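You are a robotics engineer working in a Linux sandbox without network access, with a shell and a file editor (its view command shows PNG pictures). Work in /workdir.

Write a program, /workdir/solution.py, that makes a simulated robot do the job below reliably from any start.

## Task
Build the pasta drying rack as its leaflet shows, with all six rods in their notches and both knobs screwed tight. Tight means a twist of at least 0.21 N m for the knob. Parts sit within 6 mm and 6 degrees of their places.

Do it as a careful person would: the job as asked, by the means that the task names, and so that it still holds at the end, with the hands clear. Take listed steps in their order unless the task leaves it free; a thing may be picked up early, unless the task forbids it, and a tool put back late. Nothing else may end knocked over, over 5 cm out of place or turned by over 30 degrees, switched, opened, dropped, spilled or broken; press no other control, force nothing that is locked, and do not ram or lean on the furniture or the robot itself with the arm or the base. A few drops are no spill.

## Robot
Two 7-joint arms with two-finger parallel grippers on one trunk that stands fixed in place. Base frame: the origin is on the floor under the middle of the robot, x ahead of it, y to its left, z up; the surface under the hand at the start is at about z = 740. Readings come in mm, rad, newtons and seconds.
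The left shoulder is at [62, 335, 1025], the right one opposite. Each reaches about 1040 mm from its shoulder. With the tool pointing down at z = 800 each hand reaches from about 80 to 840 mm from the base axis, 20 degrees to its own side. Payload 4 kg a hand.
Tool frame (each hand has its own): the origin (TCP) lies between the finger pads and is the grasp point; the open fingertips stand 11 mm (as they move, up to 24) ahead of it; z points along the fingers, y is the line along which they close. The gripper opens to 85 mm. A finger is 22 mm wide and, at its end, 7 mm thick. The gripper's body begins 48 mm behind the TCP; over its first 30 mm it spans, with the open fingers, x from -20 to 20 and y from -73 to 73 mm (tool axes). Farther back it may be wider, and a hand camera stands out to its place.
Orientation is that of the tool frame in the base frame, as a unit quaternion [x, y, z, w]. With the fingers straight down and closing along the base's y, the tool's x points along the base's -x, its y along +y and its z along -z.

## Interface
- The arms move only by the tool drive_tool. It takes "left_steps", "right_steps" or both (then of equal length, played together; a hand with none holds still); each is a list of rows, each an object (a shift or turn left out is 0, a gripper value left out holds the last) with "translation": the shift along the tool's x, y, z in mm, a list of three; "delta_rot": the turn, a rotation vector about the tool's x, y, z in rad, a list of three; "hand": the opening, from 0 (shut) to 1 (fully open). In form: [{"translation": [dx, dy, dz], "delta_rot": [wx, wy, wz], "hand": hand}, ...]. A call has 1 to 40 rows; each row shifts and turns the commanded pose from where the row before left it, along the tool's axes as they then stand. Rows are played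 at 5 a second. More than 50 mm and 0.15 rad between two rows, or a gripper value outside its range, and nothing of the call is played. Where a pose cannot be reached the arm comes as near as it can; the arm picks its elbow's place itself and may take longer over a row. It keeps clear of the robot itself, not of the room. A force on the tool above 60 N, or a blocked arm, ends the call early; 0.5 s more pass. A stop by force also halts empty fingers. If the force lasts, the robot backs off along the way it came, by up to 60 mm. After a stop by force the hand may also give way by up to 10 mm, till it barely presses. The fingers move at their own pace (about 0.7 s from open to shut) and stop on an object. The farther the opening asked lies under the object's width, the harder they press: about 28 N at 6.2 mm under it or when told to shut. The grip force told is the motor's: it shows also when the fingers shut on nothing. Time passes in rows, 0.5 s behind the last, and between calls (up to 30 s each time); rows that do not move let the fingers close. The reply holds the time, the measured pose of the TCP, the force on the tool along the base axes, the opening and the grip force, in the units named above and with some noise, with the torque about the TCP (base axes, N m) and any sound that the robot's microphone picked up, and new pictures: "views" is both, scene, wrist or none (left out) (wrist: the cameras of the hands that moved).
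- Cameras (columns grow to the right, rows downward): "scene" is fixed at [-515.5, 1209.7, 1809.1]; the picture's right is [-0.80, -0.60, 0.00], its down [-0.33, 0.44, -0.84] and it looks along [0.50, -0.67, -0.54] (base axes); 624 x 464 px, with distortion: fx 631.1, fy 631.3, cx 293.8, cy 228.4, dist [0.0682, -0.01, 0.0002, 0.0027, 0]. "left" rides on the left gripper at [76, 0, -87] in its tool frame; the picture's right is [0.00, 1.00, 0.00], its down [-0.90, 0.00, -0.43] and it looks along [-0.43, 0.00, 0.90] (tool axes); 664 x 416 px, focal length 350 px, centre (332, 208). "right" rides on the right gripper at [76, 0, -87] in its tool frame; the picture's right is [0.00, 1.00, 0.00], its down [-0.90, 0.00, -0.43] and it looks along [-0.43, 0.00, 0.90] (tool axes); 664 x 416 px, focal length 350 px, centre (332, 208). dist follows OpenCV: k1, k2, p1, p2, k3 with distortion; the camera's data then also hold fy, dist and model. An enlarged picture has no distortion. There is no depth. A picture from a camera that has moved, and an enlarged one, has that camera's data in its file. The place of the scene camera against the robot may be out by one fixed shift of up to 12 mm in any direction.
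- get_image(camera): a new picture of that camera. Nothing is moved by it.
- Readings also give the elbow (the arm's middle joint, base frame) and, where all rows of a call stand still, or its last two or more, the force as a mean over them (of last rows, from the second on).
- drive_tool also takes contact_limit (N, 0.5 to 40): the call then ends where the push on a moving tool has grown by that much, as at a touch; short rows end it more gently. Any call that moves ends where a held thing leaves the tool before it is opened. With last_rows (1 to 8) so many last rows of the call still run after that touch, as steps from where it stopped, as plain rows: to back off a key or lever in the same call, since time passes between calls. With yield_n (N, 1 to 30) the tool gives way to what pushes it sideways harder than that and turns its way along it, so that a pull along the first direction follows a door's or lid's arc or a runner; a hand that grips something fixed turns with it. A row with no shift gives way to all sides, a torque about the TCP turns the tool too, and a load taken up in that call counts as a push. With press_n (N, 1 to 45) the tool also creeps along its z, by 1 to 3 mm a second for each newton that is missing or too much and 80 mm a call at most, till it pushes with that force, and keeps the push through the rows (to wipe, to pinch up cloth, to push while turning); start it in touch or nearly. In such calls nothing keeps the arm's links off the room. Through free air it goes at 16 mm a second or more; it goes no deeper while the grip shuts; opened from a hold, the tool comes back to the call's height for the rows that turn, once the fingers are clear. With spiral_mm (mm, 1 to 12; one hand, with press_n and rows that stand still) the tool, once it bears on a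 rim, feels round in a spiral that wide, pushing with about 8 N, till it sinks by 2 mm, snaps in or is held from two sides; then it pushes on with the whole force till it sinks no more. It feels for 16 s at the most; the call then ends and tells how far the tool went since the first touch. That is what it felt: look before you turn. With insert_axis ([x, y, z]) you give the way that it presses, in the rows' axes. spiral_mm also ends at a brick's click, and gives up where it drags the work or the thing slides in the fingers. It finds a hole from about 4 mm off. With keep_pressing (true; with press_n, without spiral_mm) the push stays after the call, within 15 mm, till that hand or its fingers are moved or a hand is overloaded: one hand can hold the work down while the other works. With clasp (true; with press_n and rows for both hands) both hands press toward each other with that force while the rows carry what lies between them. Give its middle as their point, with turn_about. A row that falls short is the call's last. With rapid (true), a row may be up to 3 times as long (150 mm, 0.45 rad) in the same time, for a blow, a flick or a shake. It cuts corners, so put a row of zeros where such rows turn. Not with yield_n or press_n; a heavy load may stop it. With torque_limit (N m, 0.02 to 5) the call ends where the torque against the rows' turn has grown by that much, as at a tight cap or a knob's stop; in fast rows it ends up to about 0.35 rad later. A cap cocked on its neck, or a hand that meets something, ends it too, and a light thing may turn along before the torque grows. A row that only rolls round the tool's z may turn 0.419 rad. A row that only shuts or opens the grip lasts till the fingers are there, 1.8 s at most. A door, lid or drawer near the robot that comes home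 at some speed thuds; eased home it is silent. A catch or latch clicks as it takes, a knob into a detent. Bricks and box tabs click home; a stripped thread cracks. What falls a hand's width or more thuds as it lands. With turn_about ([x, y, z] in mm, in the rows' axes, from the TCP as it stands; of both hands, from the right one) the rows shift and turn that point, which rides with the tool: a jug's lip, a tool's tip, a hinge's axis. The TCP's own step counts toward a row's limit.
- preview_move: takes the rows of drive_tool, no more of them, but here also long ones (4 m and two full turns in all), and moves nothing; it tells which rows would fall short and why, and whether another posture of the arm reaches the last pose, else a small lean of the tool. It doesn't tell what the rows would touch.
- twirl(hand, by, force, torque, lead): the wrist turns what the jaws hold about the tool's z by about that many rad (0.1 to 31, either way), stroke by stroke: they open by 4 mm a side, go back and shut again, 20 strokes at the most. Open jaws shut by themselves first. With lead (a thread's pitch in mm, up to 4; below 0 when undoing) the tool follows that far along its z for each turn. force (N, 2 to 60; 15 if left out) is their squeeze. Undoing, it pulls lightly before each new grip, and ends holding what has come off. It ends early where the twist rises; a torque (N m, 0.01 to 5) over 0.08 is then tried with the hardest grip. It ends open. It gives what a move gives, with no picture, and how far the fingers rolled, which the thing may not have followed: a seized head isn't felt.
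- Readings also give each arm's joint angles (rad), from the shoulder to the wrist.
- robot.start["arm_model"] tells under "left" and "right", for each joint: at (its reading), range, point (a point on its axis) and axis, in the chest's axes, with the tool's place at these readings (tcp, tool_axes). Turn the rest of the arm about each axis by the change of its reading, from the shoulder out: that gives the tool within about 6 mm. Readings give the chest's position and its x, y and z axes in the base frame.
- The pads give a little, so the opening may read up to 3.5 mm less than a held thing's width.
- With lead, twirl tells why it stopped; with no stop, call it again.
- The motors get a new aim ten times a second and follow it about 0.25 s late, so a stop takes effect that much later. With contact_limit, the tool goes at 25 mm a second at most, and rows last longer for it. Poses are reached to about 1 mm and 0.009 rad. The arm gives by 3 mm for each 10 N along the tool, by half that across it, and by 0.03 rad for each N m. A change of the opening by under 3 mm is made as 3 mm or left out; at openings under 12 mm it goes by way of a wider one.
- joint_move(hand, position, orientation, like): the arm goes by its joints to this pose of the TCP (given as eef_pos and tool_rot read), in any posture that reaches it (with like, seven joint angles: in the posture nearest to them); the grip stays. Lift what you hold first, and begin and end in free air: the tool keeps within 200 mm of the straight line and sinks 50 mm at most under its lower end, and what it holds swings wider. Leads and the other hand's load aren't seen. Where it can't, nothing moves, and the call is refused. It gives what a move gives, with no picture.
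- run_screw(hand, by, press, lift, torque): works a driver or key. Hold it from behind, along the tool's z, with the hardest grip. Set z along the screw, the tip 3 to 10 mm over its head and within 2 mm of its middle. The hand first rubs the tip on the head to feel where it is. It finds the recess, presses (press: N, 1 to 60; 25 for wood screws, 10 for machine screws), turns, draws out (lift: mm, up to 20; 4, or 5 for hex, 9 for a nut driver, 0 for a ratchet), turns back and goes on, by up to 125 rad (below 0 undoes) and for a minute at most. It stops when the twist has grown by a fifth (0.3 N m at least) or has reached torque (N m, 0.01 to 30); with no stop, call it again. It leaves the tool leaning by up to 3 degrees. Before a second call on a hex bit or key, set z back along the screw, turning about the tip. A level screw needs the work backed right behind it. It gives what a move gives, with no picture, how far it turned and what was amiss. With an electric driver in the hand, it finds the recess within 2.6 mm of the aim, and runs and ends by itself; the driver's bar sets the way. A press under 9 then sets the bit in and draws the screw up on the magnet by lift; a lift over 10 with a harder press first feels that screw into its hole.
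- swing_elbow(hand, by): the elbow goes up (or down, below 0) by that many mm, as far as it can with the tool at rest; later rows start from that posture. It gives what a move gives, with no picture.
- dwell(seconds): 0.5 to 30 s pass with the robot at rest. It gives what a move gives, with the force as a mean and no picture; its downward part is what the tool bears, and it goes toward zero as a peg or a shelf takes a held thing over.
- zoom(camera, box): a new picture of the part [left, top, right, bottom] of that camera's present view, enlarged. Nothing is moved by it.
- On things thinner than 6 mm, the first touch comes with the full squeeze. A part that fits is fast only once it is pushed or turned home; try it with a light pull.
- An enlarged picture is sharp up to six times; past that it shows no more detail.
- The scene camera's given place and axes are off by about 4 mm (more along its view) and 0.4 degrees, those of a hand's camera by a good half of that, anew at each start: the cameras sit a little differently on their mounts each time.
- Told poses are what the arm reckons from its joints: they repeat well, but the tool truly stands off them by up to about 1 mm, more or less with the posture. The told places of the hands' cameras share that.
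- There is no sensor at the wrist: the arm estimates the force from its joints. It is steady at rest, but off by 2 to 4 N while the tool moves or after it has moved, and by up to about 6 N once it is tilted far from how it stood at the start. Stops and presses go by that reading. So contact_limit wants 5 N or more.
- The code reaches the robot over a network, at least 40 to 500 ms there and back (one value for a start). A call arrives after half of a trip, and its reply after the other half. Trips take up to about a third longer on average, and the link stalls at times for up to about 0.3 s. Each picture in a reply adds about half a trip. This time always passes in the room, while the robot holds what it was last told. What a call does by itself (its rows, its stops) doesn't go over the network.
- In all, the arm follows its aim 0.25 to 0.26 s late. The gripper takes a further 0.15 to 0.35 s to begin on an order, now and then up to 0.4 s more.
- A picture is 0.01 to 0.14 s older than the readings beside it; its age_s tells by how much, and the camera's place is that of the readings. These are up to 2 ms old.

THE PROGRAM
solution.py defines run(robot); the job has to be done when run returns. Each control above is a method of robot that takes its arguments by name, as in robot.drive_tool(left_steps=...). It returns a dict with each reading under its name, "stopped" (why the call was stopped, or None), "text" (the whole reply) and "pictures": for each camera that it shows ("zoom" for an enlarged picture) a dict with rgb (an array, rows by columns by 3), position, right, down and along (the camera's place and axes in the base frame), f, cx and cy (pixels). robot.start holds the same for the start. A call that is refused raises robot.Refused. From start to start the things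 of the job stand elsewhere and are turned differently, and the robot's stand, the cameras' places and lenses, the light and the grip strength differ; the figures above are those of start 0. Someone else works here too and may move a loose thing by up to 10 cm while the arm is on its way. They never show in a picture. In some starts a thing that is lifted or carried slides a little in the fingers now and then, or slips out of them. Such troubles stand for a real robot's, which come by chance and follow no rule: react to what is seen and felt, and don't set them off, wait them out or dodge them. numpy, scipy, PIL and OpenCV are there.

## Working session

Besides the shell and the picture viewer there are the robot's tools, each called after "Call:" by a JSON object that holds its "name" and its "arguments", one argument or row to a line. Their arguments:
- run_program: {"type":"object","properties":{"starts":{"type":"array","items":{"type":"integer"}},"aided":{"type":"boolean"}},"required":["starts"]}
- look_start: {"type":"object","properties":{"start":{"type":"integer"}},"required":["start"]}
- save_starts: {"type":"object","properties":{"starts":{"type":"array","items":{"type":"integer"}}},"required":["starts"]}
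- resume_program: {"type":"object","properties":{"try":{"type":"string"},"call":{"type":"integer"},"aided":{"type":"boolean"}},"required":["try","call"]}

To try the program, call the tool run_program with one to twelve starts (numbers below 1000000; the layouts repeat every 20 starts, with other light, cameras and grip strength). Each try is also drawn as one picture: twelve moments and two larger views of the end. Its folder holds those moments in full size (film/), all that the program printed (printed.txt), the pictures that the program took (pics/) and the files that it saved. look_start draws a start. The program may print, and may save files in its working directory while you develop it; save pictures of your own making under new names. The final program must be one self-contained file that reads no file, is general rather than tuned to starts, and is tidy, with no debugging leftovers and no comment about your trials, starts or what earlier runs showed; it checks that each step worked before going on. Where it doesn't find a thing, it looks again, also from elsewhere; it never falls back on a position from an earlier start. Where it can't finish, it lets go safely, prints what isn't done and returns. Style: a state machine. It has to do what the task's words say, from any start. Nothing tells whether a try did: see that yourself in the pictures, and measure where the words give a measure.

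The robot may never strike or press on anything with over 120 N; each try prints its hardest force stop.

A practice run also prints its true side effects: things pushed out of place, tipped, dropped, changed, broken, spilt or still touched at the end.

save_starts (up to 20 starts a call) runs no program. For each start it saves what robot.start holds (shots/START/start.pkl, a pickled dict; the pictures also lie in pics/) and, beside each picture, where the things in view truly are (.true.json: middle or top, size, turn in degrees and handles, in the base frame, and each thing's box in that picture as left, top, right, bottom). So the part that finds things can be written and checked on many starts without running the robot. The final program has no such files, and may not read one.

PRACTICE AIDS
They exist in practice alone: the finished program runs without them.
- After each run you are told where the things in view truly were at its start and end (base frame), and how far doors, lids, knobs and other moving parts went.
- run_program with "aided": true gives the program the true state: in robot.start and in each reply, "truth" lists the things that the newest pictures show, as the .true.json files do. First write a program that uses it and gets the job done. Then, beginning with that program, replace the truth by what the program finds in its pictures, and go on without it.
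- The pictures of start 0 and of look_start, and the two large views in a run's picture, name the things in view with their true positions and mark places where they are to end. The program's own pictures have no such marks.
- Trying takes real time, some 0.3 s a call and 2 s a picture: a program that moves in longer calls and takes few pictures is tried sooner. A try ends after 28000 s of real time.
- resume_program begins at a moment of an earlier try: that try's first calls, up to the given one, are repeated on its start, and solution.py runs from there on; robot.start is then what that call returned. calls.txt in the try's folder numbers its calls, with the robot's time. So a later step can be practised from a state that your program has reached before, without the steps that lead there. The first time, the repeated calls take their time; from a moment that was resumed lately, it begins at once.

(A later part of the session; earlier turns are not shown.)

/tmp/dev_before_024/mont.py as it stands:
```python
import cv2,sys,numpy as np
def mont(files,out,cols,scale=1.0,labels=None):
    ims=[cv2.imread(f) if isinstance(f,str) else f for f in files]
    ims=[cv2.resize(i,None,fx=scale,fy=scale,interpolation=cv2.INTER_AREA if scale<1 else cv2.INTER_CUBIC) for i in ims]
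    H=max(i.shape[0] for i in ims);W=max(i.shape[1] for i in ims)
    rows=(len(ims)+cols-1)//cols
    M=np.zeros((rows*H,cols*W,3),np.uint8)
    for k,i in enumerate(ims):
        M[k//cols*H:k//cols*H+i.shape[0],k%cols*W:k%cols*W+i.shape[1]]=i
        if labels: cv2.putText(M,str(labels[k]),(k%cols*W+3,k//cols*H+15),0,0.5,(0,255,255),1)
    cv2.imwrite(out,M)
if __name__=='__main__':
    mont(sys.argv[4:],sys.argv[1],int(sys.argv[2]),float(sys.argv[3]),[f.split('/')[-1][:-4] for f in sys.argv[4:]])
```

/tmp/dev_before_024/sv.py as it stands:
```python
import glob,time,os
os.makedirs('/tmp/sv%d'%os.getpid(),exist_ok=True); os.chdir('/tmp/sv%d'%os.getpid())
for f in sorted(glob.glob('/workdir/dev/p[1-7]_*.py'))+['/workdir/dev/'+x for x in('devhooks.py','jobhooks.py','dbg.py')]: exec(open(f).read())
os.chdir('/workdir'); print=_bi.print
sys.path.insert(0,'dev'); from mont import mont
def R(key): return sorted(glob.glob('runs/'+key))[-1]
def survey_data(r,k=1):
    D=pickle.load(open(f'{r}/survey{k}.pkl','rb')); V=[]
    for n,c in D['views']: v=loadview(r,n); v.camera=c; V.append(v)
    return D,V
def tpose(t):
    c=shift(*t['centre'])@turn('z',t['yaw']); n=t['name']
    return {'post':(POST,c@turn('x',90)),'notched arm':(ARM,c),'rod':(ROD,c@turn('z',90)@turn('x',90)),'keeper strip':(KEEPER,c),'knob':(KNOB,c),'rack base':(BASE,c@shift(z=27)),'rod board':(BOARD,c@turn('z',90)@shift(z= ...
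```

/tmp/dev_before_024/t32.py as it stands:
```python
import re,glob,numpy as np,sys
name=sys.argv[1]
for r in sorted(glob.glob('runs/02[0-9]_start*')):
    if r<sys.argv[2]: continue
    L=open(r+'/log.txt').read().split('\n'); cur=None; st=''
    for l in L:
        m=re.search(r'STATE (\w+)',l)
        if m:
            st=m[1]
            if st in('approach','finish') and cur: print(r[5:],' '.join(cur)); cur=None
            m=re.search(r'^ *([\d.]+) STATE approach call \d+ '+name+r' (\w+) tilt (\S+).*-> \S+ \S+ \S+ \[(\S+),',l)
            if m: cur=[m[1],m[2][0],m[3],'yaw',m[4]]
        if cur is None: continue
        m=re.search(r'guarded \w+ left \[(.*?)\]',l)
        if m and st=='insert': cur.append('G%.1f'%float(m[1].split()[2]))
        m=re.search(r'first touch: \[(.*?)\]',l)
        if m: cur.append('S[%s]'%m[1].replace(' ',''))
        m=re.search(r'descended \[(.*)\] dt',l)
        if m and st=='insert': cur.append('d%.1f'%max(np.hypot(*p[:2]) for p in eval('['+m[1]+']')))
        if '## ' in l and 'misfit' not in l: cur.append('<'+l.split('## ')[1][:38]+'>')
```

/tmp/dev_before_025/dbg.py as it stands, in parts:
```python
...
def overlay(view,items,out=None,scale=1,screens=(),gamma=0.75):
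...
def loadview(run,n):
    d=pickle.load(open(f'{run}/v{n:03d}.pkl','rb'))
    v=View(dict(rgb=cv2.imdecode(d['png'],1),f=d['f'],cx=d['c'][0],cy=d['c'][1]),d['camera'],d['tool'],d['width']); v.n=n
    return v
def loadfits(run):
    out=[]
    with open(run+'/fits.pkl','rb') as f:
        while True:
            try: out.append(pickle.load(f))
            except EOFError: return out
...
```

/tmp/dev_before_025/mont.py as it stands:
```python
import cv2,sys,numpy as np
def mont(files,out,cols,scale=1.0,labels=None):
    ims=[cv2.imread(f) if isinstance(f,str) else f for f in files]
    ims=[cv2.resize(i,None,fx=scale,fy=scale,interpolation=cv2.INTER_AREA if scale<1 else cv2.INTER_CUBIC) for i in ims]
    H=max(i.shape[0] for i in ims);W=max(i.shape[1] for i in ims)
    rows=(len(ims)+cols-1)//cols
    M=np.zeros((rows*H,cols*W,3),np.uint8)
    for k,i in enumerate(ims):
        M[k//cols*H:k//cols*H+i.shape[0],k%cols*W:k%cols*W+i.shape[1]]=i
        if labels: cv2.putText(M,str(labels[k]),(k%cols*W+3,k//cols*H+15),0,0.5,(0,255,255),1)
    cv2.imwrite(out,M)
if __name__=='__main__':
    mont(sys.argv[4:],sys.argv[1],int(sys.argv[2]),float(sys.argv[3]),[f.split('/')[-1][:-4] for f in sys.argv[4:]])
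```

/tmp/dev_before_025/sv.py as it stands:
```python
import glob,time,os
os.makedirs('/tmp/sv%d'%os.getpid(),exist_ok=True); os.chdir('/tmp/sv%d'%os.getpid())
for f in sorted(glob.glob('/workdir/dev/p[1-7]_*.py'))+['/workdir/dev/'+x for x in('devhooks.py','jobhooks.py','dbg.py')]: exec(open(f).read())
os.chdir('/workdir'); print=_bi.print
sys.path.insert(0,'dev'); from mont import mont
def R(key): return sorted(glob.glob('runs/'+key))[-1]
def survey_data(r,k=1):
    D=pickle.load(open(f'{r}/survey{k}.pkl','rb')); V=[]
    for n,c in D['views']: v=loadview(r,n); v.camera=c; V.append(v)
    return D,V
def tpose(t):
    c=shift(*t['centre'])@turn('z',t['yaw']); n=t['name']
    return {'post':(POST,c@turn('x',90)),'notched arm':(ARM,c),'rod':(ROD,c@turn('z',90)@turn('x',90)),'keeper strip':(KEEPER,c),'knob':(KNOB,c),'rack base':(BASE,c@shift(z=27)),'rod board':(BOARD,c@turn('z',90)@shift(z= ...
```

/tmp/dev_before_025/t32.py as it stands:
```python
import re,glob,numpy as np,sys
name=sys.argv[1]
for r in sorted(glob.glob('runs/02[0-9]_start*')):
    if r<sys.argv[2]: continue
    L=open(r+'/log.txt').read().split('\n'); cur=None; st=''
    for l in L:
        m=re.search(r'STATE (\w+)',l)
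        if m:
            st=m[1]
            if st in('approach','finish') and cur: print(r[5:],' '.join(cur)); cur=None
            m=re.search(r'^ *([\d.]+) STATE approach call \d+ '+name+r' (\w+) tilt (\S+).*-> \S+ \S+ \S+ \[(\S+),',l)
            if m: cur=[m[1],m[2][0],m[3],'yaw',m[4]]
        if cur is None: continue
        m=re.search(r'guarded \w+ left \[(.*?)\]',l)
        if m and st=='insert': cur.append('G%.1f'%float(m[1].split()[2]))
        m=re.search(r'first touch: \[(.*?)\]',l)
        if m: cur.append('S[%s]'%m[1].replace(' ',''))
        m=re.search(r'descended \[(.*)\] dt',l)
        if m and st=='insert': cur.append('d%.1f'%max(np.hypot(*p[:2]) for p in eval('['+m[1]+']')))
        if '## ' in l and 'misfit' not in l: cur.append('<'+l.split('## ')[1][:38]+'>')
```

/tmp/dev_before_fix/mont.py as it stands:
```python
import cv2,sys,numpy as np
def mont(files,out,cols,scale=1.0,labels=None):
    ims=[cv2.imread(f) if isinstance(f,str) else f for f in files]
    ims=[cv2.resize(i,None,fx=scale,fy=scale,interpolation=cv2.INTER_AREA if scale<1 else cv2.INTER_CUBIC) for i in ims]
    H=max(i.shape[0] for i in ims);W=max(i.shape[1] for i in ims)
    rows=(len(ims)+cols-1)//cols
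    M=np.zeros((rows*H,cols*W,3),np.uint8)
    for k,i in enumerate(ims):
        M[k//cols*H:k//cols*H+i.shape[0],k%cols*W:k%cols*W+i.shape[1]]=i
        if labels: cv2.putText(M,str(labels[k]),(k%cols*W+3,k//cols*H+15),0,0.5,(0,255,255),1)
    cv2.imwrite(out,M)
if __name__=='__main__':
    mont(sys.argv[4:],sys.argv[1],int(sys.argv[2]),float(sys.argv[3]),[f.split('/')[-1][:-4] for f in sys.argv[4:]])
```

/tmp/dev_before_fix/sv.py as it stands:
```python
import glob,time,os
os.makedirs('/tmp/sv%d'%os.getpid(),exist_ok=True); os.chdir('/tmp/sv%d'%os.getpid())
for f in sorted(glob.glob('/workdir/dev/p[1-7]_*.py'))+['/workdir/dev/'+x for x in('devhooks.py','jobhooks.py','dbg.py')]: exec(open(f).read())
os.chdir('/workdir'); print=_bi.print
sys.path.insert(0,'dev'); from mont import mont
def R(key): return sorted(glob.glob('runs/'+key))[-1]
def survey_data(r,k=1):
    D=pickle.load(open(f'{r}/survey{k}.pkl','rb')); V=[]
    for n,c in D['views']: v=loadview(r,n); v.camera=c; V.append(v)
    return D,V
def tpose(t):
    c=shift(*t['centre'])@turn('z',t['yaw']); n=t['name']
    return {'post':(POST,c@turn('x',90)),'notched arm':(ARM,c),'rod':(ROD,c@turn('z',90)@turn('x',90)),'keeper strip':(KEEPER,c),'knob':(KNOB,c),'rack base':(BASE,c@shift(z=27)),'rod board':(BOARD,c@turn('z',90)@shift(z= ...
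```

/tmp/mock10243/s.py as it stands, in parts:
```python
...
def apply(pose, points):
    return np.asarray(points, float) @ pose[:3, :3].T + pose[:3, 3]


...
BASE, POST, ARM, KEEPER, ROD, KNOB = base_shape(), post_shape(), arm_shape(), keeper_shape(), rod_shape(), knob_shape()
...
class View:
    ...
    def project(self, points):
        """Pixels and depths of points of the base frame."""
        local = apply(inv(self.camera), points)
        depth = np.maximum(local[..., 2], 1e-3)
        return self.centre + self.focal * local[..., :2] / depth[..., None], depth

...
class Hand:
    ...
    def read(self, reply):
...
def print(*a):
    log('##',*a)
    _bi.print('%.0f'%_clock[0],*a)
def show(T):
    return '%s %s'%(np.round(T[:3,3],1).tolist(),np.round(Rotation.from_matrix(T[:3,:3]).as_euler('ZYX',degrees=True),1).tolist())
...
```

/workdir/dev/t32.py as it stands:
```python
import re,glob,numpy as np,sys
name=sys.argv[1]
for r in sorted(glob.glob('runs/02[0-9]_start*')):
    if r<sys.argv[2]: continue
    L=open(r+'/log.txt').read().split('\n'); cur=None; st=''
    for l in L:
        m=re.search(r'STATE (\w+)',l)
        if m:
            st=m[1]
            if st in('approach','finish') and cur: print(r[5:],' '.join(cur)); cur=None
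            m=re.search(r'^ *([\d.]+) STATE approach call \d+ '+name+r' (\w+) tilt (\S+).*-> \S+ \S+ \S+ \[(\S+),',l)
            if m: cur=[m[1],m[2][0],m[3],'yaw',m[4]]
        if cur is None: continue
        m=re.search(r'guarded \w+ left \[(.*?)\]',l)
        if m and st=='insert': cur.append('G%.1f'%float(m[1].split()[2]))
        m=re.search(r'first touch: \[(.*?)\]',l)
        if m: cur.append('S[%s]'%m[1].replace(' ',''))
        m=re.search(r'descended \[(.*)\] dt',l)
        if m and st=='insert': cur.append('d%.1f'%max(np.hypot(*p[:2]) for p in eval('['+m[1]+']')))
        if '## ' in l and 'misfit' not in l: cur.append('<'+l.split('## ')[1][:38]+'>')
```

```bash
cd /workdir && cat dev/p2_vision.py; cat dev/dbg.py
```

```text
# ----------------------------------------------------------------------------
# Fitting a shape to the edges in pictures
# ----------------------------------------------------------------------------

class View:
    """One picture of a hand's camera, with the poses of the camera and the tool."""

    def __init__(self, picture, camera, tool, width, load=None):
        self.rgb = picture["rgb"]
        self.screens = [(finger_shape(width), tool)] + ([(load.kind.shape, tool @ load.pose)] if load else [])
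        self.focal, self.centre = picture["f"], np.array([picture["cx"], picture["cy"]])
        self.camera, self.tool, self.width = camera, tool, width
        self.size = np.array(self.rgb.shape[1::-1])
        self.smooth = cv2.GaussianBlur(self.rgb.astype(np.float32), (0, 0), 0.7) + 20

    def tones(self):
        """How warm and how light each pixel is, against the table's wood, which fills much of a wide picture."""
        red, green, blue = cv2.split(np.log(self.smooth - 12))
        free = slice(int(0.6 * self.size[1]))
        return np.dstack([red - blue - np.percentile((red - blue)[free], 80), green - np.median(green[free])])

    def in_tool_frame(self):
        """The same picture for finding what the hand holds."""
        view = copy.copy(self)
        view.camera, view.tool, view.screens = inv(self.tool) @ self.camera, LEVEL, [(self.screens[0][0], LEVEL)]
        return view

    def project(self, points):
        """Pixels and depths of points of the base frame."""
        local = apply(inv(self.camera), points)
        depth = np.maximum(local[..., 2], 1e-3)
        return self.centre + self.focal * local[..., :2] / depth[..., None], depth

    def sample(self, image, pixels):
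        grid = (pixels - 0.5).astype(np.float32).reshape(len(pixels), -1, 2)
        values = cv2.remap(image, grid, None, cv2.INTER_LINEAR, borderMode=cv2.BORDER_REPLICATE)
        return values.reshape(pixels.shape[:-1] + image.shape[2:])

    def sees(self, points, screens=()):
        """Which points lie in the picture, hidden by neither the hand nor the screens (shape, pose)?"""
        pixels, depth = self.project(points)
        seen = (depth > 30) & (pixels > 3).all(-1) & (pixels < self.size - 3).all(-1)
        for shape, pose in [*self.screens, *screens]:
            seen[seen] = ~hidden(shape, pose, self.camera[:3, 3], points[seen])
        return seen


class Traces:
    """Edge strength across each visible piece of edge of a shape, and how the piece moves with the pose."""

    STEP = 0.75
    EDGE_SLOPE = 0.045

    def __init__(self, view, shape, pose, reach, screens=()):
        eye = view.camera[:3, 3]
        pixel = norm(eye - pose[:3, 3]) / view.focal
        local, direction, length = edge_points(shape, apply(inv(pose), eye), max(4.0, 5 * pixel))
        keep = view.sees(apply(pose, local), [(shape, pose), *screens])
        if shape is ROD:  # Its flanks are shaded, so that from afar it looks thinner than it is.
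            local[:, :2] *= 1 - np.clip(pixel - 0.5, 0, 1) / 6
        pixels, depth = view.project(apply(pose, local))
        tangent = view.project(apply(pose, local + direction * length[:, None]))[0] - pixels
        keep &= norm(tangent) * depth / view.focal > 0.3 * length
        self.count = keep.sum()
        if self.count == 0:
            return
        local, pixels, tangent = local[keep], pixels[keep], tangent[keep]
        self.scale = depth[keep] / view.focal
        self.weight = norm(tangent) * self.scale / 4.0
        normal = unit(tangent)[:, ::-1] * (1, -1)
        self.half = int(np.clip(reach / np.median(self.scale) / self.STEP, 5, 110)) + 2
        across = np.arange(-self.half, self.half + 1) * self.STEP
        along = np.linspace(-0.4, 0.4, 5)
        grid = (pixels[:, None, None] + across[None, :, None, None] * normal[:, None, None]
                + along[None, None, :, None] * tangent[:, None, None])
        profile = view.sample(view.smooth, grid).mean(2)
        slope = gaussian_filter1d(profile, 0.9, axis=1, order=1, mode="nearest") / self.STEP
        self.find_peaks(norm(slope), norm(slope / profile)[:, 1:-1])
        offset = (pixels - view.centre) / view.focal
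        self.push = np.c_[normal, -(normal * offset).sum(1)] @ view.camera[:3, :3].T
        own = self.push @ pose[:3, :3]
        self.jacobian = np.c_[own, np.cross(local, own)]

    def find_peaks(self, slope, contrast, keep=5):
        left, mid, right = slope[:, :-2], slope[:, 1:-1], slope[:, 2:]
        peak = (mid > left) & (mid >= right)
        strength = contrast ** 2 / (contrast ** 2 + self.EDGE_SLOPE ** 2) + 0.3 * np.minimum(contrast, 0.3)
        strength = np.where(peak, strength, 0)
        place = np.arange(1 - self.half, self.half) + 0.5 * (left - right) / np.minimum(left - 2 * mid + right, -1e-9)
        best = np.argsort(-strength, 1)[:, :keep + self.half // 12]
        self.strength = np.take_along_axis(strength, best, 1)
        self.place = np.take_along_axis(np.where(peak, place, 0), best, 1) * self.STEP * self.scale[:, None]
        self.strength, self.place = self.strength.astype(np.float32), self.place.astype(np.float32)


class Evidence:
    """The traces of one shape in several views, taken together."""

    def __init__(self, views, shape, pose, reach, screens=()):
        self.traces = [Traces(view, shape, pose, reach, screens) for view in views]
        found = [trace for trace in self.traces if trace.count]
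        self.count = sum(trace.count for trace in found)
        if not found:
            return
        most = max(trace.place.shape[1] for trace in found)
        for name in ("place", "strength"):
            setattr(self, name, np.vstack([np.pad(getattr(t, name), ((0, 0), (0, most - t.place.shape[1])))
                                           for t in found]))
        for name in ("weight", "scale", "jacobian"):
            setattr(self, name, np.concatenate([getattr(trace, name) for trace in found]))

    def match(self, moved, slack):
        """Where the picture's edge is for each piece (mm across it), and how surely."""
        width = np.hypot(slack, 0.6 * self.scale)
        belief = self.strength * np.exp(-0.5 * ((self.place - moved[:, None]) / width[:, None]) ** 2)
        total = belief.sum(1) + 1e-9
        return (belief * self.place).sum(1) / total, total / (total + 0.25), belief.max(1)

    def search(self, deviation, reach):
        """The best change of the pose, by sampling ever more closely around the best changes so far."""
        motion = (self.jacobian * deviation).astype(np.float32)
        say = self.weight * rarity(self.jacobian, self.weight, deviation)
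        power, axes = np.linalg.eigh(motion.T @ (motion * say[:, None]) / say.sum())
        power = np.maximum(power, 1e-6)
        finest = max(0.35, 0.45 * np.median(self.scale))
        widths = np.geomspace(max(finest, 0.3 * np.sqrt(power[-1])), finest, 4)
        chance = np.random.default_rng(0)
        samples = np.vstack([np.zeros(6), chance.normal(size=(1500, 6))])
        for width in widths:
            bins = np.arange(-2 * reach, 2 * reach, width / 2, dtype=np.float32)
            blur = np.hypot(width, 0.4 * self.scale).astype(np.float32)[:, None, None]
            table = (self.strength[:, :, None] * np.exp(-0.5 * ((self.place[:, :, None] - bins) / blur) ** 2)).max(1)
            index = np.clip((motion @ samples.T.astype(np.float32) - bins[0]) * (2 / width) + 0.5, 0, len(bins) - 1)
            score = say @ np.take_along_axis(table, index.astype(int), 1) * (1 - 0.008 * norm(samples) ** 2)
            best = samples[np.argsort(-score)[:30]]
            steps = chance.normal(size=(25, 30, 6)) * np.minimum(0.6 * width / np.sqrt(power), 0.6) @ axes.T
            samples = np.vstack([best, *(best + steps)])
        return deviation * best[0], finest


def rarity(jacobian, weight, deviation):
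    """More say for the few pieces of edge, such as the ends of a bar, that alone fix some direction."""
    motion = jacobian * deviation
    normal = motion.T @ (motion * weight[:, None]) / weight.sum() + 0.02 * np.eye(6)
    lever = (motion @ np.linalg.inv(normal) * motion).sum(1)
    return np.clip(lever / max(np.median(lever), 1e-9), 1, 5)


class Fit:
    """The pose of a shape that agrees best with the views, given a guess and its deviation."""

    def __init__(self, views, shape, guess, deviation, screens=()):
        self.shape, self.pose, self.support, self.length = shape, guess, 0.0, 0.0
        sway = np.cross(np.diag(shape.extent), deviation[3:]).ravel()
        reach = float(np.clip(1.35 * norm(np.r_[deviation[:3], sway]), 2.0, 24.0))
        for stage in range(3):
            evidence = Evidence(views, shape, self.pose, reach if stage == 0 else 2.0, screens)
            if evidence.count < 8:
                return
            step, slack = evidence.search(deviation, reach) if stage == 0 else (np.zeros(6), 0.6 / stage)
            drift = untwist(inv(guess) @ self.pose)
            for width in np.geomspace(max(slack, 0.25) * 1.3, 0.25, 6):
                target, belief, best = evidence.match(evidence.jacobian @ step, width)
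                weight = evidence.weight * belief / (0.5 ** 2 + evidence.scale ** 2)
                self.information = evidence.jacobian.T @ (evidence.jacobian * weight[:, None])
                step = np.linalg.solve(self.information + np.diag(deviation ** -2.0),
                                       evidence.jacobian.T @ (weight * target) - drift / deviation ** 2)
            self.pose = self.pose @ twist(step)
        best = evidence.match(evidence.jacobian @ step, 0.4)[2]
        say = evidence.weight * np.sqrt(rarity(evidence.jacobian, evidence.weight, spread(1.0, 0.6)))
        self.support = min(np.average(np.minimum(best, 1), weights=each) for each in (say, evidence.weight))
        self.length, self.jacobian = 4.0 * evidence.weight.sum(), evidence.jacobian

    def difference(self, pose):
        """How far (mm) the edges in the pictures stand at most from where they would at this other pose."""
        return np.abs(self.jacobian @ untwist(inv(self.pose) @ pose)).max()

    def merit(self):
        """The support, counting for less where little of the shape is in sight."""
        return self.support * min(self.length / self.shape.extent.max() / 4, 1)

    def gain(self):
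        """How much of the pictures the fit explains, for choosing among fits of one shape."""
        return self.length * self.support ** 3
import pickle,sys,glob,json
def overlay(view,items,out=None,scale=1,screens=(),gamma=0.75):
    im=cv2.resize(view.rgb[:,:,::-1],None,fx=scale,fy=scale,interpolation=cv2.INTER_CUBIC)
    im=(255*(im/255.)**gamma).astype(np.uint8)
    for k,(shape,pose) in enumerate(items):
        l,_,_=edge_points(shape,apply(inv(pose),view.camera[:3,3]),max(1.0,5*np.median(view.project(pose[None,:3,3])[1])/view.focal/scale))
        P=apply(pose,l); P=P[view.sees(P,list(items)+list(screens))]
        for u in view.project(P)[0]*scale-0.5:
            cv2.circle(im,(int(u[0]*16),int(u[1]*16)),8,[(0,255,0),(255,255,0),(255,0,255),(0,255,255)][k%4],-1,cv2.LINE_AA,4)
    if out: cv2.imwrite(out,im)
    return im
def told_camera(p):
    u,_,vt=np.linalg.svd(np.c_[p['right'],p['down'],p['along']]); return frame(u@vt,p['position'])
def show(T):
    return '%s %s'%(np.round(T[:3,3],2).tolist(),np.round(Rotation.from_matrix(T[:3,:3]).as_euler('ZYX',degrees=True),2).tolist())
np.set_printoptions(precision=2,suppress=True,linewidth=200)
def loadview(run,n):
    d=pickle.load(open(f'{run}/v{n:03d}.pkl','rb'))
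    v=View(dict(rgb=cv2.imdecode(d['png'],1),f=d['f'],cx=d['c'][0],cy=d['c'][1]),d['camera'],d['tool'],d['width']); v.n=n
    return v
def loadfits(run):
    out=[]
    with open(run+'/fits.pkl','rb') as f:
        while True:
            try: out.append(pickle.load(f))
            except EOFError: return out
SH={s.name:s for s in list(globals().values()) if isinstance(s,Shape)}
def ortho(view,z,origin,size,res=1.0):
    """picture of plane z; origin pose (x up, y left), size (nx, ny) mm centred"""
    xs=(size[0]/2-(np.arange(int(size[0]/res))+.5)*res); ys=(size[1]/2-(np.arange(int(size[1]/res))+.5)*res)
    P=apply(origin,np.stack(np.broadcast_arrays(xs[:,None],ys[None],0),-1).reshape(-1,3)); P[:,2]=z
    px=view.project(P)[0].reshape(len(xs),len(ys),2)
    im=cv2.remap(view.rgb[:,:,::-1].copy(),(px-0.5).astype(np.float32),None,cv2.INTER_CUBIC)
    return (255*(im/255.)**0.7).astype(np.uint8)
```

```bash
cd /workdir && export OMP_NUM_THREADS=1 && python3 dev/t32.py post runs/024 | cut -c1-220
```

```text
024_start101 144.1 l 39/50 yaw 92.4 d0.6 G2.4
024_start101 248.3 l 40/50 yaw -87.5 d0.5 G2.4
024_start102 134.2 l 45/45 yaw -104.6 d0.3 G2.4
024_start102 227.9 l 44/45 yaw -104.6 d0.3 G2.9
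024_start103 135.0 l 40/50 yaw 96.3 d0.1 G2.2
024_start103 227.1 l 45/45 yaw -83.8 d0.7 G1.9
024_start104 156.2 l 39/50 yaw 163.3 d0.6 G35.3
024_start104 268.9 l 40/49 yaw -16.8 <PICK: the fingers met something on the>
024_start104 370.1 l 40/50 yaw -16.6 d0.6 G2.3
024_start105 141.6 l 40/50 yaw 16.5 d0.9 G1.9
024_start105 240.0 l 39/49 yaw -163.3 d0.3 G1.9
024_start107 140.8 l 39/50 yaw 85.7 d0.4 G2.3
024_start107 244.3 l 44/45 yaw -93.8 <PICK: the fingers missed the post>
024_start107 348.8 l 45/45 yaw -94.3 d0.4 G2.6
024_start88 134.6 l 39/50 yaw 26.0 d0.6 G2.3
024_start88 229.9 l 40/50 yaw -154.3 d0.2 G2.7
024_start90 148.4 l 40/50 yaw 87.4 d0.7 G2.9
024_start90 262.8 l 45/44 yaw -92.3 d0.7 G35.2
024_start92 161.9 l 40/50 yaw 83.2 d0.4 G2.5
024_start92 277.5 l 45/45 yaw -96.5 d0.4 G2.3
024_start93 148.3 l 40/50 yaw 69.6 d0.4 G34.7 S[-5.9,-1.6,-0.6]
024_start93 287.9 l 50/50 yaw -110.2
024_start93 303.6 l 49/40 yaw -110.2 d0.1 G36.5
024_start93 453.2 r 50/50 yaw 69.5 d0.4 G36.5 S[-5.8,-6.5,-0.8] <CHECK: the base is not where it was>
024_start96 137.1 l 39/50 yaw 30.4 d0.8 G2.0
024_start96 234.0 l 39/50 yaw -149.8 d0.8 G2.2
024_start99 159.5 l 40/50 yaw 174.4 d0.8 G1.6
024_start99 277.0 l 40/49 yaw -5.8 d1.0 G35.5
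025_start109 152.8 l 40/50 yaw 13.8 d0.3 G2.7
025_start109 251.8 l 40/50 yaw -166.6 d0.3 G2.2
025_start111 133.9 l 40/50 yaw 167.2 d0.1 G2.1
025_start111 233.1 l 40/50 yaw 167.4 d1.2 G2.0
025_start113 147.4 l 40/50 yaw 69.7 d0.4 G1.8
025_start113 249.9 l 49/40 yaw -110.5 d0.3 G3.4
025_start114 152.8 l 40/50 yaw 2.0 d0.4 G35.8 S[-2.8,-1.4,-3.2] d0.3 G35.1 S[-2.2,-2.7,-4.4] d0.3 G35.2 S[0.9,-1.5,-4.2] d0.4 G34.8 S[1.5,-3.5,-7.7] d0.4 G37.3
025_start114 386.2 l 40/49 yaw -177.3 d0.4 G1.3
025_start114 547.0 l 50/49 yaw 2.7 d0.4 G36.3 S[2.4,-3.7,-3.3] d0.1 G35.7 S[-2.4,-1.2,-3.0] d0.9 G34.8 S[0.8,-8.3,-5.4] d0.1 G36.7 d0.5 G36.8
025_start115 137.0 l 40/50 yaw 163.9 d0.1 G2.0
025_start115 229.5 l 40/50 yaw 163.3 d0.6 G1.8
025_start116 153.3 l 39/50 yaw 30.4 d0.7 G1.2
025_start116 268.7 l 39/50 yaw -149.7 d1.3 G35.7
025_start117 147.1 l 39/50 yaw 88.1 d0.1 G36.6
025_start117 253.3 l 45/45 yaw -91.7 d1.6 G2.3
025_start118 138.5 l 30/60 yaw -179.9 <PICK: the fingers met something on the>
025_start118 326.0 l 0/0 yaw 89.3
025_start118 390.4 l 30/60 yaw -179.9 d0.6 G2.1
025_start118 474.9 l 29/59 yaw -0.2 d0.8 G1.9
025_start120 161.4 l 39/50 yaw 14.0 d0.3 G2.0
025_start120 275.9 l 44/44 yaw -166.0 d0.7 G3.3
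025_start123 154.8 l 40/50 yaw 96.2 d0.4 G36.0
025_start123 276.6 l 45/45 yaw -83.9 d0.4 G2.1
025_start124 143.4 l 39/50 yaw 163.3 d1.0 G15.5
025_start124 240.8 l 40/49 yaw -16.5 d0.2 G2.3
025_start126 153.3 l 39/50 yaw 29.3 d0.8 G2.1
025_start126 271.7 l 40/50 yaw -150.8 d0.3 G2.3
```

```bash
cd /workdir && export OMP_NUM_THREADS=1 && cat > dev/t41.py <<'E'
exec(open('dev/sv.py').read())
r=R('025*114'); F=loadfits(r); ims=[]
for n in (20,21,22,23,24,28):
    v=loadview(r,n)
    held=[f for f in F if f[0]==[n] and f[1]=='post' and f[7]][0][4]
    base=[f for f in F if f[1]=='base' and f[0]==[20,21]][0][4]
    items=[(POST,v.tool@held),(BASE,base)]
    c=v.project(apply(base,(115,0,0))[None])[0][0]
    S=5; im=overlay(v,items,scale=S); raw=overlay(v,[],scale=S)
    x,y=(c*S).astype(int); x0=max(x-260,0); y0=max(y-200,0)
    cv2.imwrite('/tmp/a%d.png'%n,np.vstack([raw[y0:y0+400,x0:x0+520],im[y0:y0+400,x0:x0+520]])); ims.append('/tmp/a%d.png'%n)
    print(n,show(v.tool),'nose',apply(v.tool@held,(0,0,-112)).round(1),'socket',apply(base,(115,0,0)).round(1))
os.system('python3 dev/mont.py /tmp/m.png 3 1 '+' '.join(ims))
E
python3 dev/t41.py
```

```text
20 [518.8, 117.6, 904.8] [91.45, 49.43, -179.96] nose [518.5 103.4 818.6] socket [493.1 104.  794. ]
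21 [493.8, 118.8, 893.2] [91.93, 49.94, 179.91] nose [493.9 103.9 807.3] socket [493.1 104.  794. ]
22 [493.3, 118.3, 877.8] [91.76, 49.69, 179.74] nose [493.5 104.1 791.9] socket [493.1 104.  794. ]
23 [490.6, 116.9, 874.3] [87.24, 50.53, 178.52] nose [491.8 101.6 788.6] socket [493.1 104.  794. ]
24 [493.4, 117.1, 874.1] [92.03, 49.94, -179.86] nose [493.5 103.1 791.1] socket [493.1 104.  794. ]
28 [493.6, 114.1, 864.2] [92.44, 53.63, -179.13] nose [492.9 104.  790.8] socket [493.1 104.  794. ]
```

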